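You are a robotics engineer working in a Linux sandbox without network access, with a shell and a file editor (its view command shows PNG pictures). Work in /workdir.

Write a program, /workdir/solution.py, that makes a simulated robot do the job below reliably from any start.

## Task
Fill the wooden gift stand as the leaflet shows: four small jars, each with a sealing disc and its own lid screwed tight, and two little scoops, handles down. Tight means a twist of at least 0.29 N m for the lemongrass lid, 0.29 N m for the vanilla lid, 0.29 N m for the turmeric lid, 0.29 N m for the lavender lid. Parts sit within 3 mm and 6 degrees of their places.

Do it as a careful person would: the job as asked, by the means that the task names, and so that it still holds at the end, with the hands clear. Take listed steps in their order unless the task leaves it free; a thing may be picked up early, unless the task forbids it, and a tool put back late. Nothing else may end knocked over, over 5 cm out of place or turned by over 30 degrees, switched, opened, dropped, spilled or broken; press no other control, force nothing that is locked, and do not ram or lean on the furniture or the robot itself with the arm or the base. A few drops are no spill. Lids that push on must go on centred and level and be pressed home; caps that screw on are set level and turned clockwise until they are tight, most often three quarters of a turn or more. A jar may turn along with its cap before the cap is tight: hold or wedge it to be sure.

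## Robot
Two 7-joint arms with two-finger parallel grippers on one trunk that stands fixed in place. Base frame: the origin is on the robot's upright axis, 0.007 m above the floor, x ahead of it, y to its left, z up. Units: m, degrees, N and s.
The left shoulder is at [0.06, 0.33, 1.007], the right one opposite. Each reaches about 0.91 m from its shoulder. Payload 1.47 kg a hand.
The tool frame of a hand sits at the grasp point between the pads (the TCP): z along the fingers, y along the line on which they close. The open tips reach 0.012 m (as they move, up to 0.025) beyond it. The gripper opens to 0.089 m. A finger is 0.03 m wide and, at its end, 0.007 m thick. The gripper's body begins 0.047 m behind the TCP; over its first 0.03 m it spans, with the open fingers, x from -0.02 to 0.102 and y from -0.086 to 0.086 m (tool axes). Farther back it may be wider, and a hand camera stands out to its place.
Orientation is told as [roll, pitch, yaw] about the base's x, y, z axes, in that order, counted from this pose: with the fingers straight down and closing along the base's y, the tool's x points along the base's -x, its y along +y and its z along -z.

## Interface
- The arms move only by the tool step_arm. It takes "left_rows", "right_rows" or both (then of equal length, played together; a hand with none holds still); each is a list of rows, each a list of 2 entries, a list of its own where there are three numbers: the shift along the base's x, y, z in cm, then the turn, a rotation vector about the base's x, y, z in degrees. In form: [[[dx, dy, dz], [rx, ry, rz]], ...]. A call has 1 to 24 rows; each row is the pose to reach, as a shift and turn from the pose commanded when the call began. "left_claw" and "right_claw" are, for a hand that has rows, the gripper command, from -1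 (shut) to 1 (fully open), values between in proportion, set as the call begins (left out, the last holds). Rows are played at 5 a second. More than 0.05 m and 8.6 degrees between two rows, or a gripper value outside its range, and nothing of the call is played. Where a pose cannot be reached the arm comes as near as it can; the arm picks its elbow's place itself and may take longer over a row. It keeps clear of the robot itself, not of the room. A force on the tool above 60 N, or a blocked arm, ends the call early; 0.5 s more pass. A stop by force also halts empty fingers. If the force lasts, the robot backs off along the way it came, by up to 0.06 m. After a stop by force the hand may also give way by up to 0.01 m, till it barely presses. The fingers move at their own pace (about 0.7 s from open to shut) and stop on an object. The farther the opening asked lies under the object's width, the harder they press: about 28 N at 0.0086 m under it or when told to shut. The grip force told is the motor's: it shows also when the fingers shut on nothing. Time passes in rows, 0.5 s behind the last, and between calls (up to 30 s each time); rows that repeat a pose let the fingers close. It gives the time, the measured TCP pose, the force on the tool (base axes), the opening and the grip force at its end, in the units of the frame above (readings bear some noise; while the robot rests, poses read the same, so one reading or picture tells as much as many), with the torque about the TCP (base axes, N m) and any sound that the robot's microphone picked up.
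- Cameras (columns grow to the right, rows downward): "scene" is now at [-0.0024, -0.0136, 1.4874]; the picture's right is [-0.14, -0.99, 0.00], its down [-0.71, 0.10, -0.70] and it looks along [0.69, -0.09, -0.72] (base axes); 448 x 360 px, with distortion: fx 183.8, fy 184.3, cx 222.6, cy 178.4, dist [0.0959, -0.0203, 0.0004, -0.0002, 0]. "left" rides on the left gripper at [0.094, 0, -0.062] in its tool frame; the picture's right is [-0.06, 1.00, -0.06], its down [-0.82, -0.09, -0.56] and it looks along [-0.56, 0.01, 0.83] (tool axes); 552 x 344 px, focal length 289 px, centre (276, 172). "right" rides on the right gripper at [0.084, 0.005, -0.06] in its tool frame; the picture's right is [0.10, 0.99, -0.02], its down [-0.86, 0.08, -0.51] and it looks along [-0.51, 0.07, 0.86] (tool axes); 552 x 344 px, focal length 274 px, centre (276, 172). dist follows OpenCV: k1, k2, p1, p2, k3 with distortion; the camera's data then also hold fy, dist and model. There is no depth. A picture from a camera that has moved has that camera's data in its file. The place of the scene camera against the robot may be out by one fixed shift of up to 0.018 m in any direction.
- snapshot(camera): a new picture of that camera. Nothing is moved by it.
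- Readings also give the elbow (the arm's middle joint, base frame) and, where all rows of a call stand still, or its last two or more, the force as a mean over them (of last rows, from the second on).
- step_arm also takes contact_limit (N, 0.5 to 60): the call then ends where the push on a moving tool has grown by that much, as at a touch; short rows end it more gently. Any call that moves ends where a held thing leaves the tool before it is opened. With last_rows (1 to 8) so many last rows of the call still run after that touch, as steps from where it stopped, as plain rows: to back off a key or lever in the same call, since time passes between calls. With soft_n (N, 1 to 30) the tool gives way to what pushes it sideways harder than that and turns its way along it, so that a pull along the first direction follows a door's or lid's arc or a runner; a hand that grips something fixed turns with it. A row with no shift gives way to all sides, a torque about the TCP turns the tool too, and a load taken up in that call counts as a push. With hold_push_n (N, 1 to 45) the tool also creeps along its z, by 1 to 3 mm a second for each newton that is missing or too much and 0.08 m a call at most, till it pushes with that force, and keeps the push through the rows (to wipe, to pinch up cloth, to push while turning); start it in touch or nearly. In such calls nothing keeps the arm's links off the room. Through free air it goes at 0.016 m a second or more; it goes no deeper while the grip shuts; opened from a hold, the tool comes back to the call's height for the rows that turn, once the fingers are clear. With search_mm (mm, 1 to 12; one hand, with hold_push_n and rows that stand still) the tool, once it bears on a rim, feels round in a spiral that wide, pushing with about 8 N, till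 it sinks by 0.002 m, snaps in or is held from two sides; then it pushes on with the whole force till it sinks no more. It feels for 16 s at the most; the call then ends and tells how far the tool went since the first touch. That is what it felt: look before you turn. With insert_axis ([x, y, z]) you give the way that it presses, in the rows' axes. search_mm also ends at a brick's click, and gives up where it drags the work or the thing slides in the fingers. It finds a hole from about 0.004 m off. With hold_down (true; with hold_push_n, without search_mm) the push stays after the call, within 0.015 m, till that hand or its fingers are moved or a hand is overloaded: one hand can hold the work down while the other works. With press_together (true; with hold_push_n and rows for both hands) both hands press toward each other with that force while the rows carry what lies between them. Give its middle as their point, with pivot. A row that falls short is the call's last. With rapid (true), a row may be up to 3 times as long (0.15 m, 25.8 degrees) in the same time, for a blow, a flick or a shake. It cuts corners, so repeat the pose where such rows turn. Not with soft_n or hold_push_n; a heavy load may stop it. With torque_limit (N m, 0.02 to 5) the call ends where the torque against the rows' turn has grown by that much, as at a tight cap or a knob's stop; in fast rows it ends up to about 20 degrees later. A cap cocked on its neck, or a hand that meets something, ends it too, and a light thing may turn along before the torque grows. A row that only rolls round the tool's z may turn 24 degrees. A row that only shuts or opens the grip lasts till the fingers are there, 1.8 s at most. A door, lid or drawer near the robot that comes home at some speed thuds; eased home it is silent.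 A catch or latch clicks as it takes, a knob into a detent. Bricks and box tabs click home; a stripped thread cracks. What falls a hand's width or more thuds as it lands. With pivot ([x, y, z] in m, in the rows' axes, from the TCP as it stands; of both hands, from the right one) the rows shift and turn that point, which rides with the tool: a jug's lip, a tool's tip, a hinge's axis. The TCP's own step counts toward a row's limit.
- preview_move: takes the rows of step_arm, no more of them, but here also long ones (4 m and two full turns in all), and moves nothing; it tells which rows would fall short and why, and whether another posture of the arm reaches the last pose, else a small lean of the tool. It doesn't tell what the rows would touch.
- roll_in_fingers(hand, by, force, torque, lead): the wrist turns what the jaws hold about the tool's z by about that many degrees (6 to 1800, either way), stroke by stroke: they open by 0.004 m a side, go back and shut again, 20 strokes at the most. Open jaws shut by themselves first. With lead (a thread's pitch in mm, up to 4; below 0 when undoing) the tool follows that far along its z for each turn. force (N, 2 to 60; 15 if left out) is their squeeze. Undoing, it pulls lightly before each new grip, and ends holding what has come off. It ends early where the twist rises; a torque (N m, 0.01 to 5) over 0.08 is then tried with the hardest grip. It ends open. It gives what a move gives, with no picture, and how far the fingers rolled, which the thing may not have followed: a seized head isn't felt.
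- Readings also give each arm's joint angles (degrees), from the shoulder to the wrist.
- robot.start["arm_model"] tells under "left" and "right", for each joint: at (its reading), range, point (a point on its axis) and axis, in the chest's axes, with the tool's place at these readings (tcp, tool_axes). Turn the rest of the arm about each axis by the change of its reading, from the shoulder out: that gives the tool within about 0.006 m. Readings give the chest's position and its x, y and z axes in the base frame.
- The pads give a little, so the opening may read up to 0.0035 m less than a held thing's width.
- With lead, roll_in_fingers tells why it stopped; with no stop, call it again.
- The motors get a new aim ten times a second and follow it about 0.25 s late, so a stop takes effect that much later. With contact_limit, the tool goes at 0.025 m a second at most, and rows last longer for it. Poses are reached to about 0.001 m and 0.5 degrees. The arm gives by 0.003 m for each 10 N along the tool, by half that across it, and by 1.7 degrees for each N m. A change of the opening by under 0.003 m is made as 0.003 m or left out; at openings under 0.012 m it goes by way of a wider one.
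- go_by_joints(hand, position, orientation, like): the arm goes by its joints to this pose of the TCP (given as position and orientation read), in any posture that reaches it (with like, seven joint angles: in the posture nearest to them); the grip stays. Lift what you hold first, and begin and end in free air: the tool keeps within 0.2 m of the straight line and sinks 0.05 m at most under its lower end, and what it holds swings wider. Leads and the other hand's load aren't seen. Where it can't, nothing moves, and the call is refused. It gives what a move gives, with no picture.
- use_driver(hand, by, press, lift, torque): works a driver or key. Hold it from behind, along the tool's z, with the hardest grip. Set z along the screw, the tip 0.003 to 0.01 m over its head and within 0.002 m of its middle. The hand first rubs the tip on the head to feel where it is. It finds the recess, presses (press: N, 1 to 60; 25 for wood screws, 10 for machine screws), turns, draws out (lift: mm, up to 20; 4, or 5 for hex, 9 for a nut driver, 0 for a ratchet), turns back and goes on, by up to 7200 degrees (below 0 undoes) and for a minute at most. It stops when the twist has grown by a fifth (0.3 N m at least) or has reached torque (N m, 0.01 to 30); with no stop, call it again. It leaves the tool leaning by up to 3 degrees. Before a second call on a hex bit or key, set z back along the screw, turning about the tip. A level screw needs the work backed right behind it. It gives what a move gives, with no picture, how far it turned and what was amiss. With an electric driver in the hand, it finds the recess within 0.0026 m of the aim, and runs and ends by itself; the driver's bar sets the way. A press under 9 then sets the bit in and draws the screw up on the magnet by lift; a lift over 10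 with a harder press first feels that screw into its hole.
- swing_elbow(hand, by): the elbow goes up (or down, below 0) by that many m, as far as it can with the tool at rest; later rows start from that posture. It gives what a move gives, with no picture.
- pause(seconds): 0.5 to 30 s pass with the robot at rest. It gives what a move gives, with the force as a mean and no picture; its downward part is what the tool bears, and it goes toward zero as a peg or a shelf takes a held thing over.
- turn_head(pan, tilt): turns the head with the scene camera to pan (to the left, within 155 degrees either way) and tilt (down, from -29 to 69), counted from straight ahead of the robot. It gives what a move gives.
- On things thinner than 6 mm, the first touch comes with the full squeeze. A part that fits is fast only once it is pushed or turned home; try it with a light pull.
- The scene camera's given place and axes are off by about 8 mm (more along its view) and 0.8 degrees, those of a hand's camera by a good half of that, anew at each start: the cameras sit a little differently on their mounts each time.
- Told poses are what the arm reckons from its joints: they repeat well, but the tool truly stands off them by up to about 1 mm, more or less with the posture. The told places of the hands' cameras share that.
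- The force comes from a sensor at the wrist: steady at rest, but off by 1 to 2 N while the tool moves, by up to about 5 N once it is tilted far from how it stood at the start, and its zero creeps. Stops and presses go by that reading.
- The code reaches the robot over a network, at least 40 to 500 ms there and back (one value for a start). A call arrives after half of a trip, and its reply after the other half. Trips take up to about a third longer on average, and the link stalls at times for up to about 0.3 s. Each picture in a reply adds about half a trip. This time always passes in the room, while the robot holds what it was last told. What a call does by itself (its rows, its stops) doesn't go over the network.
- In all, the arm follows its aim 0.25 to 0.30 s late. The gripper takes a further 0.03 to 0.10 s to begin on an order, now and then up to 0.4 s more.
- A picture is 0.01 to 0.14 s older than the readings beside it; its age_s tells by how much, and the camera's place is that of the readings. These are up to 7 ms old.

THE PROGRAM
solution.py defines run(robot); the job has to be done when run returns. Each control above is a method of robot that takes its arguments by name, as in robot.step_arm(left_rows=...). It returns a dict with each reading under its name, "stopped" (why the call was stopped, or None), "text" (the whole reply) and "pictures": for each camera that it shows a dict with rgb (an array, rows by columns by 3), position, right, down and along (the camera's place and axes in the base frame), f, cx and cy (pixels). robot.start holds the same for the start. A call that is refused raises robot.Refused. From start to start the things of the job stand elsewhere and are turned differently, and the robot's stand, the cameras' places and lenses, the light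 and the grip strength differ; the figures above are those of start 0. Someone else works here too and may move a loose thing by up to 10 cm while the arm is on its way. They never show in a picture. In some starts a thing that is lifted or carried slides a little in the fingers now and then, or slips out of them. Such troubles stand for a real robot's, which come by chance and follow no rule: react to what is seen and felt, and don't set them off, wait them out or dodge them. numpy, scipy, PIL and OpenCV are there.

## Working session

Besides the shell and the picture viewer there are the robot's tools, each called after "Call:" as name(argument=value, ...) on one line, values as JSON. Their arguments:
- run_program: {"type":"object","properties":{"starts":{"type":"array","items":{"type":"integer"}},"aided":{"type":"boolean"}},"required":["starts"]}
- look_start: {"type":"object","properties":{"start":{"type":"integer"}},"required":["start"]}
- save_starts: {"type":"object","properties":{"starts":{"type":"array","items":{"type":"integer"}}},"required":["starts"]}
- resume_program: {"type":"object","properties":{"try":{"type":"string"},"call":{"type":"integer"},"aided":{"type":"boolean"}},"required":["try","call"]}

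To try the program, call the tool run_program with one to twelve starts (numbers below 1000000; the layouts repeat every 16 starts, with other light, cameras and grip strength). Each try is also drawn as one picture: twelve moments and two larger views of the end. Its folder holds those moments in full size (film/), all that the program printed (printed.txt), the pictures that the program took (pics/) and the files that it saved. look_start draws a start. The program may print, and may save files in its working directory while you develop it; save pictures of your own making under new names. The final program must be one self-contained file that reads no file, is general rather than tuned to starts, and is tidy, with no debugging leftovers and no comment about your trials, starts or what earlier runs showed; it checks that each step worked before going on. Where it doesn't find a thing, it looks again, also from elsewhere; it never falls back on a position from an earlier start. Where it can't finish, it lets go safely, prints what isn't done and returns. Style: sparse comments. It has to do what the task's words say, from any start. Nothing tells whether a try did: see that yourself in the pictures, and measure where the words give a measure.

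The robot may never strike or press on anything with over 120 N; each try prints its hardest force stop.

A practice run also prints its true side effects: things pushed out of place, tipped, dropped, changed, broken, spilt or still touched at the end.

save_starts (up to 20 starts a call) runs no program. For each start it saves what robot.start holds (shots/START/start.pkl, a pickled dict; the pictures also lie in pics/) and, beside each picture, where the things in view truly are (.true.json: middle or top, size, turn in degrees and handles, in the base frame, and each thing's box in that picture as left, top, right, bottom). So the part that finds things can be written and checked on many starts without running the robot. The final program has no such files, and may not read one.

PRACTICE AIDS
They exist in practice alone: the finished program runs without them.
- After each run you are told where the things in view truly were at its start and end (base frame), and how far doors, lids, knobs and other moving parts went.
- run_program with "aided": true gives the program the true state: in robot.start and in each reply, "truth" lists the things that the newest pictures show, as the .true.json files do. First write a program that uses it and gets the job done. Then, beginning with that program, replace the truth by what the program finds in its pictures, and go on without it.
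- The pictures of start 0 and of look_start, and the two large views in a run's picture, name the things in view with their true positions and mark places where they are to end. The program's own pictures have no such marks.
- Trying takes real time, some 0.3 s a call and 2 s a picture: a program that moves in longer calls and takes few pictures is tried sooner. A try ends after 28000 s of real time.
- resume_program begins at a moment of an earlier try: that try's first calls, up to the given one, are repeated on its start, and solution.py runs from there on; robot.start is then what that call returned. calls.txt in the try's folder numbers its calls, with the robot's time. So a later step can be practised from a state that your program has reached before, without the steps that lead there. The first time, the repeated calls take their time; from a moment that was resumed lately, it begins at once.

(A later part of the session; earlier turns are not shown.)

```bash
cd /workdir && cat src/d_room.py
```

```text
@dataclass(frozen=True)
class Grasp:
    """A way to take a round part, in whatever place it is."""
    arm: Arm
    yaw: float
    tilt: float
    setback: float = 0.0

    def on(self, part):
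        corner, touch = part.kind.grasp
        p, R = grasp_pose(corner * UP - self.setback * heading(self.yaw), self.yaw, self.tilt,
                          2 * part.kind.radius, touch)
        lean = align(UP, part.axis)
        return part.foot + lean @ p, lean @ R

    def over(self, part):
        return raised(self.on(part), part.kind.height - part.kind.grasp[0] + 0.018)

    def viewing(self, part):
        """The pose that shows the part from nearly straight above, past anything in the fingers."""
        R = attitude(self.yaw, self.tilt)
        sight = attitude(self.yaw, max(self.tilt - 24, 0))[:, 2]
        return part.top - 0.15 * sight - R @ self.arm.eye, R


@dataclass(frozen=True)
class Clasp:
    """A way to hold a jar's body from the side, with the pads' foremost corner under its lid."""
    arm: Arm
    yaw: float
    tilt: float

    def on(self, jar, back=0.0):
        R = attitude(self.yaw, self.tilt)
        corner = jar.at(0.021 + max(back - 0.03, 0) / 2) + (0.007 - back) * heading(self.yaw)
        return corner - R @ [0.015, 0, tip_reach(2 * JAR.radius)], R


@lru_cache(maxsize=None)
def hands_crowding(yaw, tilt, clasp_tilt):
    """How near a hand on a lid comes to one that clasps the jar with a yaw of zero."""
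    jar = Part(CLOSED_JAR, np.zeros(3))
    poses = Grasp(None, yaw, tilt).on(jar), Clasp(None, 0, clasp_tilt).on(jar)
    hands = [hand_points(round(2000 * kind.radius)) for kind in (LID, JAR)]
    girth = hands[0][:, 3:] + hands[1][:, 3]
    apart = cdist(*[p + hand[:, :3] @ R.T for hand, (p, R) in zip(hands, poses)]) - girth
    return crowding(apart.min())


class Body:
    """A forearm and hand in a pose, as points with the room that each needs."""

    def __init__(self, arm, pose, opening, laden=False):
        wrist, elbow, self.strain = arm.posture(pose)
        hand = hand_points(round(1000 * opening))
        self.points = np.r_[pose[0] + hand[:, :3] @ pose[1].T, np.linspace(wrist, elbow, 6)]
        self.girth = np.r_[hand[:, 3], [0.065] * 6]
        if laden and arm.load:
            load = arm.held(pose)
            rim = np.r_[load.kind.radius * spokes(load.axis, 24), np.zeros((1, 3))]
            self.points = np.r_[self.points, load.at(0.01) + rim, load.at(-SPARE_HEIGHT) + rim]
            self.girth = np.r_[self.girth, np.zeros(2 * len(rim))]

    def distance(self, points):
        return (cdist(points, self.points) - self.girth).min(1)


class Room:
    """What is known of the worktop, and how the hands get about above it."""

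    def __init__(self, arms):
        self.arms, self.stand, self.leaflet = arms, None, None
        self.loose, self.tried = [], []

    def other(self, arm):
        return next(other for other in self.arms.values() if other is not arm)

    def clearance(self, arm, pose, opening, spare=None, laden=False, also=()):
        """The least room about an arm; what stands at the point spare does not count."""
        body = Body(arm, pose, opening, laden)
        if not np.isfinite(body.strain):
            return -1.0
        points, girth = body.points, body.girth
        if not self.stand:
            return float((points[:, 2] - girth).min()) - WORKTOP_GUESS - 0.1
        ahead, _, height = (points - self.stand.at(0, 0, -STAND_HEIGHT)).T
        boards = height + np.where(girth > 0, -2, 1) * BOARD_HEIGHT
        things_behind = np.minimum(np.maximum(0.17 - ahead, height - 0.075), np.maximum(0.29 - ahead, height - 0.2))
        distances = [boards, things_behind, self.stand.distance(points) + 0.004]
        distances += [part.distance(points) for part in self.loose + self.stand.parts()
                      if gap(part.foot, pose[0]) < 0.4 and (spare is None or gap(part.foot, spare) > 0.012)]
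        distances += [thing.distance(points) for thing in (self.leaflet, *also) if thing]
        return float((np.min(distances, 0) - girth).min())

    def cost(self, arm, pose, opening, spare=None):
        return arm.strain(pose) + crowding(self.clearance(arm, pose, opening, spare))

    def burden(self, grasp, part):
        arm, opening = grasp.arm, part.kind.opening
        burden = ((grasp.yaw - arm.bearing_of(part.foot)) / 70) ** 2 + ((grasp.tilt - 20) / 20) ** 2
        for pose in (grasp.on(part), grasp.over(part), grasp.viewing(part)):
            if np.isfinite(burden):
                burden += self.cost(arm, pose, opening, part.foot)
        repeats = sum(old.arm is arm and abs(old.yaw - grasp.yaw) <= 10 for old in self.tried)
        return burden + 100 * grasp.setback + 3 * repeats

    def grasps(self, arm, part, tilt, setback=0.0):
        """The burden of each way to face a part."""
        yaws = 10 * (round(arm.bearing_of(part.foot) / 10) + np.arange(-11, 12))
        return {grasp: self.burden(grasp, part) for grasp in (Grasp(arm, yaw, tilt, setback) for yaw in yaws)}

    def plan(self, part, seat):
        """The grasps for taking a part and for putting it home."""
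        best, least = None, np.inf
        for arm in sorted(self.arms.values(), key=lambda arm: gap(arm.shoulder, part.foot)):
            for tilt, setback in product(range(15, 51, 5), (0.0, 0.006) if part.kind is SCOOP else (0.0,)):
                takes, puts = self.grasps(arm, part, tilt, setback), self.grasps(arm, seat, tilt, setback)
                if part.kind is LID:
                    puts = {g: puts[g] + sum(min(puts.get(replace(g, yaw=g.yaw - by), 5), 5) for by in (20, 40, 60))
                            for g in puts}
                take, put = min(takes, key=takes.get), min(puts, key=puts.get)
                if takes[take] + puts[put] < least:
                    best, least = (take, put), takes[take] + puts[put]
            if least < 8:
                break
        if not best:
            raise Trouble(f"no hand can get at the {part.kind}")
        self.tried += best
        note("plan", part.kind, part.flavour, best[0].arm.side, best[0].tilt, best[0].yaw, best[1].yaw, best[0].setback, round(least, 1), "clear", round(1000 * self.clearance(best[0].arm, best[0].on(part), part.kind.opening, part.foot), 1))  #DBG
        return best

    def plan_look(self, part):
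        burdens = {}
        for arm, tilt in product(self.arms.values(), (20, 30, 40, 50)):
            burdens.update(self.grasps(arm, part, tilt))
        return min(burdens, key=burdens.get)

    def plan_twist(self, jar):
        """A grasp on the lid, how far to lift the jar by it, and the other hand's hold on the jar."""
        best, least = None, 80
        for arm, other in permutations(self.arms.values()):
            grasps = {}
            for tilt in range(40, 61, 5):
                burdens = self.grasps(arm, jar, tilt)
                grasps.update({g: (burdens[g] + burdens.get(replace(g, yaw=g.yaw - TWIST_STROKE), np.inf)) / 4
                               for g in burdens})
            for lift, tilt, yaw in product((0.027, 0.035, 0.045, 0.06, 0.08), (60, 65, 70, 75), range(10, 151, 10)):
                clasp, lifted = Clasp(other, -other.outward * yaw, tilt), replace(jar, foot=jar.at(lift))
                burden = 120 * lift + (max(50 - yaw, 0) / 20) ** 2
                burden += sum(self.cost(other, clasp.on(lifted, back), CLASP_OPENING, jar.foot)
                              for back in (0, 0.03, CLASP_APPROACH)) / 2
                for grasp in grasps:
                    cost, facing = burden + grasps[grasp], (grasp.yaw - clasp.yaw) % 360
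                    if cost < least and abs(facing - TWIST_STROKE / 2 - 180) <= 60:
                        cost += max(hands_crowding(facing - by, grasp.tilt, tilt) for by in (0, TWIST_STROKE))
                        if cost < least:
                            best, least = (grasp, lift, clasp), cost
        if not best:
            raise Trouble("there is no room for both hands at the jar")
        self.tried += [best[0]] * 2
        note("twistplan", best[0].arm.side, best[0].tilt, best[0].yaw, 1000 * best[1], best[2].tilt, best[2].yaw, round(least, 1))  #DBG
        return best

    def routes(self, arm, goal):
        start = arm.aim
        if not arm.load:
            yield [goal]
        for lift in (0.0, 0.015, 0.03, 0.05, 0.08, 0.12):
            height = max(start[0][2], goal[0][2]) + lift
            yield [raised(pose, height - pose[0][2]) for pose in (start, goal)] + [goal]
        middle = self.stand.centre if self.stand else goal[0]
        for lift, back in product((0.0, 0.04, 0.1), (0.08, 0.16)):
            height = max(start[0][2], goal[0][2], middle[2] + 0.12) + lift
            hub = flat(middle - back * heading(arm.bearing_of(middle))) + height * UP
            turning = [(hub, R) for R in (start[1], attitude(arm.bearing_of(hub), 15), goal[1])]
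            for way in (turning[1:2], turning):
                yield [raised(start, lift), *way, raised(goal, lift), goal]

    def travel(self, arm, goal, opening=None):
        """Takes a hand to a pose by the first way that is clear."""
        openings, other = {arm.opening, arm.opening if opening is None else opening}, self.other(arm)
        also = [] if other.resting else [Body(other, other.aim, other.opening, laden=True)]

        def room(pose):
            return min(self.clearance(arm, pose, width, laden=True, also=also) for width in openings)

        enough, best, most = min(0.012, room(arm.aim) - 0.001, room(goal) - 0.001), None, -0.5
        for route in self.routes(arm, goal):
            least = min(map(room, path(arm.aim, route, 0.01)))
            if least > most:
                best, most = route, least
            if least >= enough:
                break
        if most < enough: note("tight route", most, enough)  #DBG
        if not best or most < min(enough, 0.003):
            raise Trouble("there is no clear way for the hand")
        stopped = arm.move(*best, step=0.025 if arm.load else 0.04, opening=opening)
        if stopped:
            raise Trouble(f"the hand was stopped on its way: {stopped}")
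        if not arm.reached(goal):
            raise Trouble("the hand fell short of its goal")

    def park(self, arm):
        try:
            if not arm.resting:
                self.travel(arm, arm.rest)
        except Trouble:
            arm.move(raised(arm.aim, 0.15), contact_limit=10)
            if arm.pose[0][2] < arm.rest[0][2] - 0.15:
                raise
        if not arm.resting or abs(arm.read("joint angles")[2]) > 20:
            arm.unwind()

    def look_at(self, arm, point, distance, yaw, tilt, spin=0.0):
        """A view of point from about this direction, or None if the arm cannot get there."""
        def pose(veer, lean, more):
            R = attitude(yaw + veer, lean, spin)
            return point - R @ (arm.eye + (distance + more) * arm.gaze), R

        costs = {(veer, lean, more): self.cost(arm, pose(veer, lean, more), FULL_OPENING)
                 + (veer / 20) ** 2 + ((lean - tilt) / 10) ** 2 + 20 * more
                 for veer, lean, more in product(range(-40, 41, 20), range(0, 61, 4), (0, 0.08))}
        choice = min(costs, key=costs.get)
        if not np.isfinite(costs[choice]):
            return None
        self.park(self.other(arm))
        self.travel(arm, pose(*choice))
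        if not arm.load and arm.opening < 0.05:
            arm.grip(FULL_OPENING)
        return arm.look()


def crowding(room):
    if room < 0.001:
        return np.inf
    return (max(0.010 - room, 0) / 0.002) ** 2 + (max(0.025 - room, 0) / 0.025) ** 2
```

```bash
cd /workdir && cat src/e_job.py
```

```text
class Job:
    def __init__(self, robot):
        readings = dict(robot.start)
        self.arms = {side: Arm(robot, readings, side) for side in SIDES}
        self.room = Room(self.arms)
        self.palettes = {JAR: dict(SCRUBS), LID: dict(PAINTS)}
        self.ready, self.done, self.tight = set(), set(), set()
        self.unsure = True

    @property
    def stand(self):
        return self.room.stand

    # Getting to know the worktop

    def clear_hands(self):
        for arm in self.arms.values():
            if self.stand:
                self.room.park(arm)
                continue
            p, R = arm.pose
            p = np.r_[p[:2], max(p[2], arm.rest[0][2])]
            if arm.move((p, R), (p, arm.unwound()), arm.rest, opening=FULL_OPENING):
                raise Trouble("a hand was stopped on its way to rest")

    def find_stand(self):
        arm = self.arms["right"]
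        known = self.stand or Stand(UP * (WORKTOP_GUESS + STAND_HEIGHT), -90.0)
        for x, y in ((0.6, -0.02), (0.6, -0.22), (0.6, 0.15), (0.5, -0.1), (0.7, -0.1), (0.55, -0.4)):
            guess = replace(known, centre=np.array([x, y, known.centre[2]]))
            view = self.room.look_at(arm, guess.centre, 0.42, 10, 30)
            found = view and spot_stand(view, guess, 0.36, np.arange(-90, 90, 2), WORKTOP_RISES[1::2], 0.55)
            if found:
                self.room.stand = found
                return
        raise Trouble("the stand is nowhere to be seen")

    def set_up_camera(self, arm):
        facing = arm.bearing_of(self.stand.centre)
        views = [self.room.look_at(arm, self.stand.centre, distance, facing + veer, tilt, spin)
                 for distance, veer, tilt, spin in SETUP_VIEWS]
        views = [view for view in views if view]
        arm.camera_fix, self.room.stand = calibrate(views, self.stand)
        EXTRA[arm.side] = arm.camera_fix; EXTRA["stand"] = (self.stand.centre, self.stand.yaw)  #DBG
        arm.cast = arm.cast + shade(Part(DISC, self.stand.centre), views, 0, 0, 0.015) - WOOD
        EXTRA[arm.side + "cast"] = arm.cast; note("stand", true_err("stand", self.stand.centre))  #DBG
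        dots = [shade(self.stand.seat(JAR, site), views, 0, 0, 0.015) for site in POCKETS]
        self.stand.sites = {name: POCKETS[i] for i, name in name_tints(dots, PAINTS).items()}

    def find_leaflet(self):
        arm, views = self.arms["left"], []
        near = self.stand.at(0, 0, -STAND_HEIGHT) + [-0.08, 0.42, 0]
        for back, aside, tilt in ((0.19, -0.02, 45), (0.07, -0.02, 35), (0.12, -0.12, 35), (0.12, 0.1, 35)):
            place = np.r_[near[:2] + [-back, aside], arm.rest[0][2]]
            lean = min(range(0, 50, 5), key=lambda t: arm.strain((place, attitude(0, t))) + abs(t - tilt) / 10)
            self.room.travel(arm, (place, attitude(0, lean)))
            views.append(arm.look())
            self.room.leaflet = spot_leaflet(views[-2:], near) if len(views) > 1 else None
            if self.room.leaflet:
                note("leaflet", self.room.leaflet)  #DBG
                return
        raise Trouble("the leaflet's easel is nowhere to be seen")

    def look_round(self):
        """Finds the stand and all loose parts, setting up the cameras the first time."""
        self.clear_hands()
        if len(self.ready) == len(SIDES):
            self.find_stand_again(self.arms["right"])
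        else:
            self.find_stand()
        for side in ("right", "left"):
            if side not in self.ready:
                self.set_up_camera(self.arms[side])
                self.ready.add(side)
        if not self.room.leaflet:
            self.clear_hands()
            self.find_leaflet()
        for side in ("right", "left"):
            self.survey(side)

    def wanted(self, kind):
        """The flavours, or for scoops the holes, that still lack a part of this kind."""
        sites = dict(enumerate(HOLES)) if kind is SCOOP else self.stand.sites
        return [name for name, site in sites.items() if (kind, site) not in self.stand.filled]

    def survey(self, side):
        """Finds the loose parts beside the stand, looking farther afield while any is missing."""
        arm, kinds = self.arms[side], SUPPLIES[side]
        found = {kind: [] for kind in kinds}
        for ahead, aside in SURVEY_SPOTS:
            centre = self.stand.at(0, 0, -STAND_HEIGHT) + [ahead, arm.outward * aside, 0]
            views = [self.room.look_at(arm, centre + [x, arm.outward * y, 0.03], 0.3, 0, tilt)
                     for x, y, tilt in ((-0.02, 0.04, 38), (0.03, 0, 28), (-0.03, -0.05, 30))]
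            views = [view for view in views if view]
            for kind in kinds if len(views) > 1 else ():
                found[kind] += [part for part in spot(kind, views, centre, 0.26)
                                if self.stand.distance(part.at(0.002)) > 0.002
                                and all(gap(part.foot, known.foot) > 1.6 * kind.radius for known in found[kind])]
            if all(len(found[kind]) >= len(self.wanted(kind)) for kind in kinds):
                break
        self.room.loose = [part for part in self.room.loose if part.kind not in kinds]
        for kind, parts in found.items():
            wanted = self.wanted(kind)
            if len(parts) != len(wanted): note("COUNT", kind, len(parts), len(wanted))  #DBG
            parts = sorted(parts, key=lambda part: -part.support)[:len(wanted)]
            if kind in self.palettes:
                palette = self.palettes[kind]
                for i, name in name_tints([p.tint for p in parts], {n: palette[n] for n in wanted}).items():
                    parts[i].flavour = name
                if len(parts) == len(FLAVOURS):
                    palette.update({part.flavour: part.tint for part in parts})
            for p in parts: note("survey", kind, p.flavour, p.support, true_err(kind, p.foot))  #DBG
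            self.room.loose += parts

    def find_stand_again(self, arm):
        known = self.stand
        for ahead, aside in ((0, 0), (0, 0.08), (0, -0.08), (0.06, 0), (-0.06, 0)):
            view = self.room.look_at(arm, known.centre + [ahead - 0.04, aside, 0], 0.33, 0, 30)
            found = view and spot_stand(view, known, 0.27, np.arange(-60, 61, 1.5))
            if found:
                stand, support = refine_stand([view], found, 0.004)
                note("refound", support, true_err("stand", stand.centre))  #DBG
                if support > 0.55:
                    self.room.stand = stand
                    return
        raise Trouble("the stand is no longer to be seen")

    def track_stand(self, view):
        """Brings the stand's place up to date; tells whether it was where it was thought to be."""
        view, known = copy(view), self.stand
        for part in self.stand.parts():
            view.hide(part.outline())
        stand, support = refine_stand([view], self.stand, 0.004)
        note("track", support, np.round(1000 * (stand.centre - self.stand.centre), 1), round(stand.yaw - self.stand.yaw, 1), true_err("stand", stand.centre))  #DBG
        if support > 0.55:
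            self.room.stand = stand
        else:
            self.find_stand_again(view.arm)
        return support > 0.55 or all(gap(known.at(*site), self.stand.at(*site)) < 0.003 for site in HOLES)

    # Taking and putting

    def measure(self, part, views):
        """A part, fitted closely and set on the surface that bears it."""
        levels = self.stand.table + np.array([0, BOARD_HEIGHT, STAND_HEIGHT])
        if part.kind is CLOSED_JAR:
            levels = np.array([self.stand.centre[2] + JAR.seat])
        if part.kind not in (JAR, SCOOP):
            free = refine(part, views, lean=8)
            level = levels[abs(levels - free.foot[2]).argmin()]
            if angle(free.axis, UP) > 4 or abs(level - free.foot[2]) > 0.0025:
                return free
            part, levels = free.upright(), [level]
        tries = [search(replace(part, foot=np.r_[part.foot[:2], level], axis=UP), views, 0.004) for level in levels]
        tries = [refine(guess, views, 0.0015, height=0) for guess in tries]
        if part.kind is JAR:
            tries = [replace(jar, pattern=filling(views[1], jar)) for jar in tries]
            return max(tries, key=lambda jar: jar.support + find_pattern(views[0], jar, 0.0012).support)
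        return max(tries, key=lambda part: part.support)

    def check_load(self, arm):
        """Brings the load's place in the fingers up to date; returns the view past it."""
        arm.feel_load()
        view, load = arm.look(), arm.held()
        seen = load if load.kind is SCOOP else follow(load, view)
        if not seen:
            raise Trouble(f"the {load.kind} is not in the fingers as it should be")
        arm.hold(seen)
        note("load", load.kind, true_err(load.kind, arm.held().foot))  #DBG
        view.hide(seen.outline())
        return view

    def take(self, part, grasp):
        """Closes the fingers on a part, and returns it as it stood."""
        arm, kind = grasp.arm, part.kind
        self.clear_hands()
        self.room.travel(arm, grasp.viewing(part), kind.opening)
        views = [arm.look()]
        near = refine(search(part, views, 0.005), views, 0.002, height=0, lean=4 * (kind not in (JAR, SCOOP)))
        if near.support < 0.45:
            note("near", near.support, true_err(kind, near.foot))  #DBG
            raise Trouble(f"the {kind} is no longer where it was")
        self.room.travel(arm, grasp.over(near.upright()))
        views.append(arm.look())
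        exact = self.measure(near, views)
        note("take", kind, near.support, exact.support, round(angle(exact.axis, UP), 1), true_err(kind, exact.foot))  #DBG
        if exact.support < 0.5:
            raise Trouble(f"the {kind} does not lie still")
        arm.move(grasp.over(exact))
        if arm.move(grasp.on(exact), step=0.005, contact_limit=4) or not arm.close_on(exact):
            self.let_go(grasp, exact)
            raise Trouble(f"the fingers did not get hold of the {kind}")
        return exact

    def lift(self, arm, height):
        arm.move(raised(arm.aim, height), step=0.005)
        return self.check_load(arm)

    def aim_at(self, grasp, kind, site):
        """Looks at a site past the load, and returns where the load's foot belongs."""
        arm, base = grasp.arm, {DISC: JAR, LID: DISC}.get(kind)
        for _ in range(3):
            under = self.stand.seat(base, site) if base else Part(DISC, self.stand.at(*site))
            poses = [raised(grasp.viewing(under), lift) for lift in np.arange(0, 0.1, 0.005)]
            self.room.travel(arm, max(poses, key=lambda pose: min(
                self.room.clearance(arm, pose, arm.opening, laden=True), 0.012)))
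            view = self.check_load(arm)
            if self.track_stand(view):
                break
        else:
            raise Trouble("the stand does not stay in place")
        foot = self.stand.seat(kind, site).foot
        if base:
            under = refine(self.stand.seat(base, site), [view], 0.0015, height=0)
            note("under", under.support, np.round(1000 * (under.foot - foot)[:2], 1), true_err(JAR, under.foot))  #DBG
            if under.support < 0.45:
                raise Trouble(f"the {base} is not in its place")
            foot[:2] = under.foot[:2]
        return foot

    def gauge(self, arm, point, R):
        """Finds how low the load hangs by touching a point with it."""
        self.room.travel(arm, arm.bringing(point + 0.025 * UP, R))
        if not arm.move(arm.bringing(point - 0.015 * UP, R), step=0.002, contact_limit=2):
            raise Trouble(f"the {arm.load.kind} did not meet the stand")
        load = arm.held()
        note("gauge", round(1000 * (load.foot[2] - point[2]), 1), true_err(load.kind, load.foot))  #DBG
        arm.hold(replace(load, foot=load.at(point[2] - load.foot[2])))
        arm.move(raised(arm.aim, 0.006))

    def lower(self, arm, foot, R):
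        """Sets the load down on foot; while it stands on a rim, it is slid round in widening circles."""
        kind, home = arm.load.kind, arm.bringing(foot, R)
        arm.move(levelled(home, arm.aim))
        for radius in np.arange(0, 0.0037, 0.0006):
            if radius:
                arm.swirl(raised(levelled(home, arm.pose), -0.002), radius)
            arm.move(raised(home, -0.006), step=0.002, contact_limit=3)
            arm.feel_load()
            short = arm.held().foot[2] - foot[2]
            note("lower", round(1000 * radius, 1), round(1000 * short, 1), true_err(kind, arm.held().foot))  #DBG
            if short < kind.entry / 2:
                return
        self.lift(arm, 0.02)
        raise Trouble(f"the {kind} did not go home")

    def ease_in(self, arm, foot, R):
        """Works a disc into its neck: it gives in the fingers, so only their touch on the rim is felt."""
        home = arm.bringing(foot, R)
        arm.move(raised(home, 0.008), step=0.005)
        arm.feel_load()
        arm.load = None
        arm.move(raised(home, -0.004), step=0.002, contact_limit=3)
        note("eased", true_err(DISC, foot))  #DBG
        arm.swirl(raised(levelled(home, arm.pose), 0.0005), 0.0015)
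        note("swirled", true_err(DISC, foot))  #DBG

    def rub_in(self, grasp, disc):
        """Draws the raised side of a disc off the rim with the shut fingertips."""
        arm, downhill = grasp.arm, unit(flat(disc.axis))
        touching = grasp_pose(disc.top - 0.015 * downhill, grasp.yaw, grasp.tilt, 0, 0)
        self.room.travel(arm, raised(touching, 0.03), 0)
        arm.move(raised(touching, -0.01), step=0.002, contact_limit=3)
        p, R = raised(arm.pose, -0.002)
        arm.move((p, R))
        arm.swirl((p + 0.002 * downhill, R), 0.002)
        note("rubbed", true_err(DISC, disc.foot))  #DBG
        arm.move(raised(touching, 0.03), step=0.008)

    def let_go(self, grasp, part):
        arm = grasp.arm
        arm.load = None
        arm.grip(part.kind.opening)
        arm.move(raised(arm.aim, max(grasp.over(part)[0][2] - arm.aim[0][2], 0.005)), step=0.008)

    def put_back(self, grasp, part):
        arm, R = grasp.arm, attitude(grasp.yaw, grasp.tilt)
        self.room.travel(arm, arm.bringing(part.foot + 0.03 * UP, R))
        arm.move(arm.bringing(part.foot - 0.015 * UP, R), step=0.002, contact_limit=3)
        self.let_go(grasp, arm.held())

    def put(self, grasp, site):
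        """Puts the load home; returns the grasp that the hand ends in."""
        arm, kind = grasp.arm, grasp.arm.load.kind
        foot, R = self.aim_at(grasp, kind, site) + kind.landing * UP, attitude(grasp.yaw, grasp.tilt)
        if kind is SCOOP:
            self.gauge(arm, self.stand.at(site[0], site[1] + 0.006), R)
        else:
            self.room.travel(arm, arm.bringing(foot + (kind.entry + SPARE_HEIGHT + 0.008) * UP, R))
            self.check_load(arm)
            foot -= arm.squint * R[:, 1]
        if kind is DISC:
            self.ease_in(arm, foot, R)
        else:
            self.lower(arm, foot, R)
        self.stand.filled.add((kind, site))
        if kind is LID:
            return self.screw_down(grasp, 15)
        self.let_go(grasp, Part(kind, foot))
        return grasp

    def carry(self, part, site):
        self.stand.filled.discard((part.kind, site))
        take, put = self.room.plan(part, self.stand.seat(part.kind, site))
        taken = self.take(part, take)
        self.room.loose = [other for other in self.room.loose if other is not part]
        try:
            with self.stand.emptied(site, part.kind is CLOSED_JAR):
                self.lift(take.arm, 0.025)
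                return self.put(put, site)
        finally:
            if take.arm.load:
                self.put_back(take, taken)

    def inspect(self, grasp, kind, site):
        """The part at a site, from two views."""
        arm, seat, views = grasp.arm, self.stand.seat(kind, site), []
        self.room.park(self.room.other(arm))
        for pose in (grasp.over(seat), grasp.viewing(seat)):
            self.room.travel(arm, pose, kind.opening)
            views.append(arm.look())
        if not self.track_stand(views[1]):
            raise Trouble("the stand has moved")
        part = examine(self.stand.seat(kind, site), views)
        if not part:
            self.stand.filled.discard((kind, site))
            raise Trouble(f"the {kind} is not in its place")
        if kind is not SCOOP and not self.stand.holds(part, site):
            leaning = search_leaning(part, views, 0.005, np.arange(-0.004, 0.0061, 0.002), (0, 10, 20, 30))
            part = part if self.stand.holds(leaning, site) else leaning
        note("inspect", kind, part.support, np.round(1000 * (part.top - self.stand.seat(kind, site).top), 1), round(angle(part.axis, UP), 1), true_err(kind, part.foot))  #DBG
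        return part

    def see_home(self, kind, site, grasp=None):
        """Makes sure that the part at a site is home, and sets it right if it is not."""
        grasp = grasp or self.room.plan_look(self.stand.seat(kind, site))
        for _ in range(TRIES):
            part = self.inspect(grasp, kind, site)
            if self.stand.holds(part, site):
                self.done.add((kind, site))
                return
            if kind is DISC:
                self.rub_in(grasp, part)
            elif kind is LID:
                grasp = self.room.plan(part, part)[1]
                self.take(part, grasp)
                grasp = self.screw_down(grasp, 22)
            else:
                grasp = self.carry(part, site)
        raise Trouble(f"the {kind} does not go home")

    def fit_part(self, kind, site, flavour):
        grasp = None
        if (kind, site) not in self.stand.filled:
            parts = [p for p in self.room.loose if p.kind is kind and p.flavour in (flavour, "")]
            if not parts:
                raise Trouble("it is nowhere to be seen")
            grasp = self.carry(min(parts, key=lambda part: gap(part.foot, self.stand.centre)), site)
        self.see_home(kind, site, grasp)

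    # Screwing

    def screw_down(self, grasp, push):
        """Runs the held lid down its thread and lets go of it, pushing so that the pocket brakes the jar."""
        arm, lid = grasp.arm, grasp.arm.held().upright()
        burdens = self.room.grasps(arm, lid, grasp.tilt)
        limit = min(burdens.get(grasp, 0) + 6, 40)
        first = last = grasp.yaw
        while first - last < 90 and burdens.get(replace(grasp, yaw=last - 10), np.inf) <= limit:
            last -= 10
        while first - last < 90 and burdens.get(replace(grasp, yaw=first + 10), np.inf) <= limit:
            first += 10
        left, stroke, grasp = THREAD_TURN, grasp.yaw - last, replace(grasp, yaw=last)
        depth = 0.7 * push * ARM_GIVE
        try:
            while first > last:
                sink = LID.landing * stroke / THREAD_TURN
                floor = self.stand.centre[2] + LID.seat
                lid, left = replace(lid, foot=lid.at(max(-sink, floor - lid.foot[2]))), left - stroke
                pressed = raised(arm.aim, -depth)
                poses = path(arm.aim, [pressed], 0.004) + arc(pressed, lid.foot, -stroke, 7, sink)
                arm.play(poses)
                note("stroke", left, arm.read("contact_force"), arm.twist(lid.foot), true_err(LID, lid.foot), true_yaws(lid.foot))  #DBG
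                missing = push - arm.read("contact_force")[2]
                arm.move(raised(poses[-1], depth), step=0.006)
                if left <= 0:
                    return grasp
                stroke, depth = min(first - last, left), np.clip(depth + missing * ARM_GIVE, 0.004, 0.02)
                self.grip_again(grasp, lid, stroke)
            raise Trouble("there is no room to turn the lid")
        finally:
            self.let_go(grasp, lid)

    def grip_again(self, grasp, part, back):
        """Takes a lid anew, so many degrees farther back."""
        arm, pose = grasp.arm, grasp.on(part)
        arm.load = None
        arm.grip(part.kind.opening)
        arm.play(path(arm.aim, [pose], 0.005) + arc(pose, part.foot, back, 7))
        if not arm.close_on(part):
            raise Trouble("the fingers lost the lid")

    def twist(self, grasp, holder, zero):
        """Turns the lid against the other hand until both wrists feel that it is tight."""
        arm, jar = grasp.arm, grasp.arm.held().upright()
        for _ in range(THREAD_TURN // TWIST_STROKE):
            turned, felt = 0, 0
            while turned < TWIST_STROKE + 4 * (felt > TIGHT_TWIST / 2):
                by = np.clip((TIGHT_TWIST - felt) / 0.05, 2, np.clip(TWIST_STROKE - turned, 2, 8))
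                stopped = arm.play(arc(arm.aim, jar.foot, -by, 2), torque_limit=MOST_TWIST) or ""
                arm.settle()
                turned, felt = turned + by, (arm.twist(jar.foot) - holder.twist(jar.foot) - zero) / 2
                note("twist", turned, felt, arm.twist(jar.foot), arm.read("contact_force"), true_yaws(jar.foot))  #DBG
                if felt >= TIGHT_TWIST or "torque" in stopped:
                    return replace(grasp, yaw=grasp.yaw - turned)
            self.check_load(arm)
            jar = arm.held().upright()
            self.grip_again(replace(grasp, yaw=grasp.yaw - turned), jar, turned)
        raise Trouble("the lid does not come tight")

    def twist_in_both_hands(self, grasp, clasp):
        arm, holder = grasp.arm, clasp.arm
        self.room.travel(holder, clasp.on(arm.held(), CLASP_APPROACH), CLASP_OPENING)
        self.check_load(arm)
        jar = arm.held()
        note("elbows", *[np.round(100 * (a.read("elbow") - a.posture(a.aim)[1])) for a in (arm, holder)])  #DBG
        try:
            stopped = holder.move(clasp.on(jar, 0.03), clasp.on(jar), step=0.005, contact_limit=4)
            if stopped or not holder.reached(clasp.on(jar)):
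                raise Trouble("the second hand did not get to the jar")
            holder.settle()
            zero = arm.twist(jar.foot) - holder.twist(jar.foot)
            holder.grip(JAR.squeeze)
            note("clasp", holder.opening, arm.twist(jar.foot) - holder.twist(jar.foot) - zero, arm.read("contact_force"), np.round(1000 * (holder.pose[0] - clasp.on(jar)[0]), 1))  #DBG
            if not holder.grips(JAR):
                raise Trouble("the jar did not come up with its lid")
            if holder.opening > JAR.radius + LID.radius:
                raise Trouble("the second hand caught the lid")
            return self.twist(grasp, holder, zero)
        finally:
            holder.grip(CLASP_OPENING)
            holder.move(clasp.on(jar, 0.03), clasp.on(jar, CLASP_APPROACH), step=0.01)
            self.room.park(holder)

    def tighten(self, site):
        """Lifts a jar by its lid just far enough for the other hand to hold it while the lid is turned."""
        seat = self.stand.seat(CLOSED_JAR, site)
        grasp, height, clasp = self.room.plan_twist(seat)
        arm, jar = grasp.arm, self.take(seat, grasp)
        try:
            with self.stand.emptied(site):
                self.lift(arm, height)
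                grasp = self.twist_in_both_hands(grasp, clasp)
                self.tight.add(site)
                R = arm.aim[1]
                if not self.track_stand(self.check_load(arm)):
                    return self.put(grasp, site)
                self.room.travel(arm, arm.bringing(jar.foot + 0.027 * UP, R))
                self.lower(arm, jar.foot, R)
                self.let_go(grasp, jar)
                return grasp
        finally:
            if arm.load:
                self.put_back(grasp, jar)

    def finish_jar(self, site):
        grasp = None
        if site not in self.tight:
            if self.room.tried:
                self.see_home(CLOSED_JAR, site)
            grasp = self.tighten(site)
        self.see_home(CLOSED_JAR, site, grasp)

    # The job

    def attempt(self, name, step, *arguments):
        self.room.tried = []
        for _ in range(TRIES):
            checkpoint(self, name)  #DBG
            try:
                if self.unsure:
                    self.look_round()
                self.unsure = False
                return step(*arguments)
            except Trouble as trouble:
                note("TROUBLE", name, trouble)  #DBG
                print(f"{name}: {trouble}")
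                self.unsure = True

    def steps(self):
        """For each step: its name, what it achieves, what has to be done before it, and how it is done."""
        for base, kind in ((None, JAR), (JAR, DISC), (DISC, LID)):
            for flavour, site in self.stand.sites.items():
                yield f"{flavour} {kind}", (kind, site), base and (base, site), (self.fit_part, kind, site, flavour)
        for flavour, site in self.stand.sites.items():
            yield f"tightening the {flavour} lid", (CLOSED_JAR, site), (LID, site), (self.finish_jar, site)
        for name, site in zip(("first scoop", "second scoop"), sorted(HOLES, key=lambda site: self.stand.at(*site)[1])):
            yield name, (SCOOP, site), None, (self.fit_part, SCOOP, site, "")

    def work(self):
        self.attempt("looking round", lambda: None)
        if self.unsure:
            print("Not done: nothing is in the stand.")
            return
        for name, goal, before, step in self.steps():
            if goal not in self.done and (not before or before in self.done):
                self.attempt(name, *step)
        self.unsure = False
        self.attempt("clearing the hands", self.clear_hands)
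        undone = [name for name, goal, _, _ in self.steps() if goal not in self.done]
        print(f"Not done: {', '.join(undone)}." if undone else "The stand is filled.")


def run(robot):
    Job(robot).work()
```

```bash
cd /workdir && cat dev/hooks.py dev/ed.py dev/trip.py dev/off.py dev/sum.py; cat tmp/j2.py tmp/j3.py; cat tmp/d3.py
```

```text
# ---------------------------------------------------------------- development only
import pickle, time, traceback
np.set_printoptions(precision=4, suppress=True, linewidth=200)
_LOG = open('log.txt', 'w'); _CALLS = open('mycalls.txt', 'w'); _W = None; EXTRA = {}
def note(*a):
    s = ' '.join(f'{x:.4f}' if isinstance(x, (float, np.floating)) else str(x) for x in a)
    for f in (_LOG, _CALLS): f.write(f'[{_W.n if _W else 0}] {s}\n'); f.flush()
class _Wrap:
    def __init__(s, r):
        s.r = r; s.Refused = r.Refused; s.start = dict(r.start); s.truth = s.start.pop('truth', None) or []; s.n = 0; s.state = {k: v for k, v in s.start.items() if k != 'pictures'}; s.pics = []
        s.known = {}
        for t in s.truth: s.known[t['name']] = t
    def __getattr__(s, name):
        f = getattr(s.r, name)
        def g(**kw):
            o = f(**kw); s.n += 1
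            t = o.pop('truth', None)
            if t:
                s.truth = t
                for x in t: s.known[x['name']] = x
            s.state.update({k: v for k, v in o.items() if k not in ('pictures', 'text')})
            if name == 'snapshot':
                p = o['pictures'][kw['camera']]
                s.pics.append(dict(n=s.n, side=kw['camera'], state=dict(s.state), truth=s.truth, pic=dict(p, rgb=cv2.imencode('.png', p['rgb'])[1])))
                _CALLS.write(f'{s.n} snap {kw["camera"]} #{len(s.pics)-1}\n')
            elif name != 'preview_move':
                h = kw.get('hand') or ('left' if 'left_rows' in kw else 'right'); l = s.state
                near = min(s.truth, key=lambda x: np.linalg.norm(np.array(x['centre']) - l[h + '_position'] + [0, 0, .02]), default=None)
                tr = f"{near['name'][-10:]} {near['centre']} y{near['yaw']:.0f} t{near['tilt']}" if near and np.linalg.norm(np.array(near['centre']) - l[h + '_position']) < .08 else ''
                opts = {k: (len(v) if k.endswith('rows') else np.round(v, 3).tolist()) for k, v in kw.items() if k not in ('hand', 'pivot', 'insert_axis')}
                snd = [x for x in o['text'].split('\n') if not x.startswith(('left', 'right', 'chest', 'head', 'clock', 'stopped', 'stops so far', 'hardest press'))]
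                _CALLS.write(f"{s.n} {l['clock']} {h[0]} {'' if name == 'step_arm' else name} {list(opts.values())} {l[h+'_position']} {l[h+'_orientation']} F{l[h+'_contact_force']} T{l[h+'_wrist_torque'][2]} w{l[h+'_grip_width']}/{l[h+'_gripper_force']} q{[round(q) for q in l[h+'_joint angles']]} {tr} {(o['stopped'] or '')[11:90]} {snd or ''}\n")
                if snd: note('SOUND', snd)
                if o['stopped'] and 'as much as was asked' not in o['stopped']: note('STOP', o['stopped'][:110])
            _CALLS.flush()
            return o
        return g
def true_err(name, foot):
    name = str(name); name = 'jar' if name == 'closed jar' else name
    c = [x for x in (_W.truth if _W else []) if x['name'].endswith(name) and not x['name'].startswith(('glass', 'shea', 'flour'))]
    if not c: return ''
    x = min(c, key=lambda x: gap(x['centre'], foot))
    return f"ERR {np.round(1000*(np.array(foot)-[*x['centre'][:2], x['foot_top_z'][name=='stand']]),1)} t{x['tilt']} {x['name'].replace('small ','')[:4]}"
def true_yaws(foot):
    return ' '.join(f"{x['name'][-3:]}{x['yaw']:.0f}" for x in _W.truth if gap(x['centre'], foot) < .01 and x['name'][-3:] in ('jar', 'lid'))
KINDS = dict(JAR=JAR, DISC=DISC, LID=LID, CLOSED_JAR=CLOSED_JAR, SCOOP=SCOOP)
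class _P(pickle.Pickler):
    def persistent_id(s, o):
        if o is _W: return '_W'
        if isinstance(o, Kind): return next(k for k, v in KINDS.items() if v is o)
        if isinstance(o, type) and globals().get(o.__name__) is o and o.__module__ == Kind.__module__: return o.__name__
class _U(pickle.Unpickler):
    def persistent_load(s, k): return globals()[k]
def checkpoint(job, name):
    note('==', name)
    with open(f'ck_{_W.n}.pkl', 'wb') as f: _P(f).dump((job, EXTRA))
def restore(run, n):
    job, extra = _U(open(f'/workdir/runs/{run}/ck_{n}.pkl', 'rb')).load(); EXTRA.update(extra)
    _W.start = pickle.load(open(f'/workdir/runs/{run}/data.pkl', 'rb'))['start']; _W.n = n
    _W.state.update({k: v for k, v in job.arms['left'].readings.items() if k not in ('pictures', 'text')})
    return job
_run = run
def print(*a): note('PRINT', *a)
def run(robot):
    global _W
    _W = _Wrap(robot); t = time.time()
    try: (globals().get('dev_run') or _run)(_W)
    except Exception: note('CRASH', traceback.format_exc()); print('CRASH')
    finally:
        note('END real', round(time.time() - t), 'cpu', round(time.process_time()), 'pics', len(_W.pics))
        pickle.dump(dict(start={k: v for k, v in _W.start.items() if k != 'pictures'}, pics=_W.pics, known=_W.known, extra=globals().get('EXTRA')), open('data.pkl', 'wb'))
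def sub(p,*pairs):
    p='/workdir/'+p; s=open(p).read()
    for a,b in zip(pairs[::2],pairs[1::2]):
        assert s.count(a)==1,(p,a,s.count(a)); s=s.replace(a,b)
    open(p,'w').write(s)
def cut(p,a,b,new):
    p='/workdir/'+p; s=open(p).read(); i=s.index(a); j=s.index(b,i) if b else len(s); open(p,'w').write(s[:i]+new+s[j:])
A,B,C,D,E=('src/'+n+'.py' for n in ('a_core','b_vision','c_things','d_room','e_job'))
# survey triplets of a run: (side, centre, views)
import re
from off import *
def triplets(r):
    D=Data(r)
    if 'left' not in D.extra: return
    P=D.d['pics']; st=D.stand; i=14; seen=set()
    while i<len(P)-2:
        vs=P[i:i+3]; side=vs[0]['side']; o=1 if side=='left' else -1
        def aim(p):
            q=p['pic']; return np.array(q['position'])+np.array(q['along'])*(st.table+.03-q['position'][2])/q['along'][2]
        c=[aim(p)-[x,o*y,.03] for p,(x,y) in zip(vs,((-.02,.04),(.03,0),(-.03,-.05)))]
        if all(p['side']==side for p in vs) and np.ptp(c,axis=0).max()<.012:
            views=[D.view(k) for k in range(i,i+3)]
            for v in views: v.arm.cast=D.extra[side+'cast']
            yield D,side,np.mean(c,0),views; i+=3
        else: i+=1
def truths(views):
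    out=[]
    for v in views:
        out+=[x for x in v.truth if not any(x['name']==y['name'] and np.linalg.norm(np.subtract(x['centre'],y['centre']))<.003 for y in out)]
    return out
import pickle,sys,glob,importlib,numpy as np,cv2
sys.path.insert(0,'/workdir/dev')
from lib import *
import lib
np.set_printoptions(precision=4,suppress=True,linewidth=200)
class FakeRobot:
    def __init__(s,start): s.start=start
class Data:
        s.path=path; d=s.d=pickle.load(open(path+'/data.pkl','rb')); s.extra=d['extra'] or {}; s.tags=s.extra.get('tags')
        if 'stand' in s.extra: s.stand=Stand(*s.extra['stand'])
        s.truth=d['pics'][0]['truth']; s.known=d['known']
    def view(s,i):
        p=s.d['pics'][i]; a=Arm(FakeRobot(dict(s.d['start'],pictures={p['side']:p['pic']})),dict(p['state']),p['side']); a.camera_fix=s.extra.get(p['side'],np.zeros(6))
        v=View(a,dict(p['pic'],rgb=cv2.imdecode(p['pic']['rgb'],1))); v.i=i; v.n=p['n']; v.truth=p['truth']; return v
    def views(s,pref): return [s.view(i) for i,t in enumerate(s.tags) if t.startswith(pref)]
    def things(s,key): return [x for x in s.truth if key(x['name'])]
def foot(x): return np.array([*x['centre'][:2],x['foot_top_z'][0]])
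def img(v): return np.ascontiguousarray(np.clip(v.rgb,0,255).astype(np.uint8)[...,::-1])
def tile(ims,cols,out,sc=1):
    ims=[cv2.resize(i,None,fx=sc,fy=sc,interpolation=cv2.INTER_CUBIC if sc>1 else cv2.INTER_AREA) for i in ims]
    H=max(i.shape[0] for i in ims);W=max(i.shape[1] for i in ims)
    ims=[np.pad(i,((0,H-i.shape[0]),(0,W-i.shape[1]),(0,0))) for i in ims]
    while len(ims)%cols: ims.append(ims[0]*0)
    cv2.imwrite(out,np.vstack([np.hstack(ims[i:i+cols]) for i in range(0,len(ims),cols)]))
def crop(v,point,half,size,im=None):
    c=v.project(point); r=half*v.focal/np.linalg.norm(point-v.place); k=size/2/r
    M=np.array([[k,0,size/2-k*c[0]],[0,k,size/2-k*c[1]]])
    out=cv2.warpAffine(img(v) if im is None else im,M,(size,size),flags=cv2.INTER_CUBIC)
    return out,(lambda P: (v.project(P)@M[:,:2].T+M[:,2]))
def draw(im,pts,col,closed=True): cv2.polylines(im,[np.round(pts*16).astype(np.int32)],closed,col,1,cv2.LINE_AA,4)
RUNS=['runs/011_start4']+[f'runs/012_start{s}' for s in (0,2,3,5,6,7,9,10,11,12,13,14)]
# sum.py runs... : one block for each run
import sys,re,pickle,numpy as np
for run in sys.argv[1:]:
    L=open(run+'/log.txt').read().split('\n'); row=''; bad=[]; kind=''
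    for l in L:
        w=l.split()
        if len(w)<2: continue
        if w[1]=='plan': kind=w[2]; row+=' '+kind[0].upper()
        if w[1]=='twistplan': kind='closed'; row+=' T'
        if w[1]=='lower' and float(w[2])>0: row+='o'
        if w[1]=='swirled': row+=w[-2][1:]
        if w[1]=='rubbed': row+='r'
        if w[1]=='STOP': row+='!' if 'left the tool' in l else 'q' if 'torque' in l else '#'
        if w[1] in('TROUBLE','CRASH','SOUND','tight','COUNT','DROP') or w[1]=='STOP' and 'left the tool' not in l and 'torque' not in l: bad.append(l[:130])
        if w[1]=='PRINT' and w[2] in('Not','The'): row+=' | '+' '.join(w[2:])[:80]
    print('##',run[5:],row); [print('   ',b) for b in bad[:8]]
import sys,re,time; sys.path.insert(0,'/workdir/dev')
from trip import *
runs=sorted(glob.glob('/workdir/runs/02[35]_*'))[int(sys.argv[1])::2]
object.__setattr__(JAR,'clear_enough',0.4); object.__setattr__(SCOOP,'clear_enough',0.5)
out=[]
for r in runs:
  for D,side,c,views in triplets(r):
    if side!='left': continue
    for kind in (JAR,SCOOP):
      T=[x for x in truths(views) if x['name'].startswith('small' if kind is JAR else 'little')]
      for p in spot(kind,views,c,0.26):
        if D.stand.distance(p.at(.002))<.002: continue
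        t=min(T,key=lambda x:gap(x['centre'],p.foot),default=None); ok=bool(t) and gap(t['centre'],p.foot)<.012 and t['tilt']<5
        if t and not ok and gap(t['centre'],p.foot)<.04: continue
        f=[0,0]
        if kind is JAR:
            a,b=sorted(views,key=lambda v:angle(v.place-p.top,UP)-100*shown(p,v))[:2]; pat=filling(a,p)
            f=[find_pattern(b,replace(p,pattern=pat),.0021).support,np.median(abs(pat))]
        out.append((r[-2:],views[-1].n,kind.name,ok,p.support,*f,sum(shown(p,v)>.8 for v in views),gap(p.foot,c),*(p.foot-D.stand.centre+[0,0,.018]),*p.tint,1000*np.linalg.norm(p.foot-foot(t)) if ok else 0))
pickle.dump(out,open(f'/workdir/tmp/j2_{sys.argv[1]}.pkl','wb'))
import numpy as np,pickle
R=sum((pickle.load(open(f'/workdir/tmp/j2_{k}.pkl','rb')) for k in (0,1)),[])
np.set_printoptions(precision=2,suppress=True,linewidth=200)
for k in ('jar','scoop'):
  for ok in (1,0):
    for nv in ((0,1),(2,3)):
      a=np.array([r[4:] for r in R if r[2]==k and r[3]==ok and r[7] in nv],float)
      if len(a): print(k,ok,nv,len(a),*np.percentile(a,[0,3,50,97,100],axis=0).T[[0,1,2,11] if k=='jar' else [0,8,9,11]])
print()
for r in R:
    if not r[3] and (r[2]=='jar' and r[5]>.5 and r[6]>.14 or r[2]=='scoop' and r[4]>.62) or r[3] and r[7]>1 and r[-1]>7: print(*r[:4],np.array(r[4:],float))
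import sys,time; sys.path.insert(0,'/workdir/dev')
from trip import *
cases=pickle.load(open('/workdir/tmp/fallen.pkl','rb')); K=dict(jar=JAR,disc=DISC,lid=LID,scoop=SCOOP)
for k in K.values(): object.__setattr__(k,'clear_enough',0.35)
jobs={}
for n in map(int,sys.argv[1:]):
    r,side,a,b,kind,x=cases[n]
    D,_,c,views=min((t for t in triplets(r) if a<=t[3][0].i<b),key=lambda t:gap(t[2],x['centre']))
    jobs.setdefault((r,views[0].i,kind),(D,c,views,[]))[3].append(n)
for (r,_,kind),(D,c,views,ns) in jobs.items():
    t=time.time(); found=spot_fallen(K[kind],views,c); T=truths(views); s=''
    for n in ns:
        x=cases[n][5]; p=min(found,key=lambda p:np.linalg.norm(p.middle-x['centre']),default=None)
        if p and np.linalg.norm(p.middle-x['centre'])<.012: s+=f" #{n} t{x['tilt']}->{p.lean:.0f} {p.support:.2f} e{1000*np.linalg.norm(p.middle-x['centre']):.1f};"; found.remove(p)
        else: s+=f" #{n} t{x['tilt']} MISS;"
    f=[]
    for p in found:
        x=min(T,key=lambda x:np.linalg.norm(p.middle-x['centre'])); d=np.linalg.norm(p.middle-x['centre'])
        if not(d<.008 and x['name'].endswith(kind)): f.append(f"{p.support:.2f}/{p.lean:.0f}{'@'+x['name'][-4:].strip()+str(round(1000*d)) if d<.03 else ''}")
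    print(kind,s,'FALSE',*f[:4],f'{time.time()-t:.0f}s',flush=True)
```

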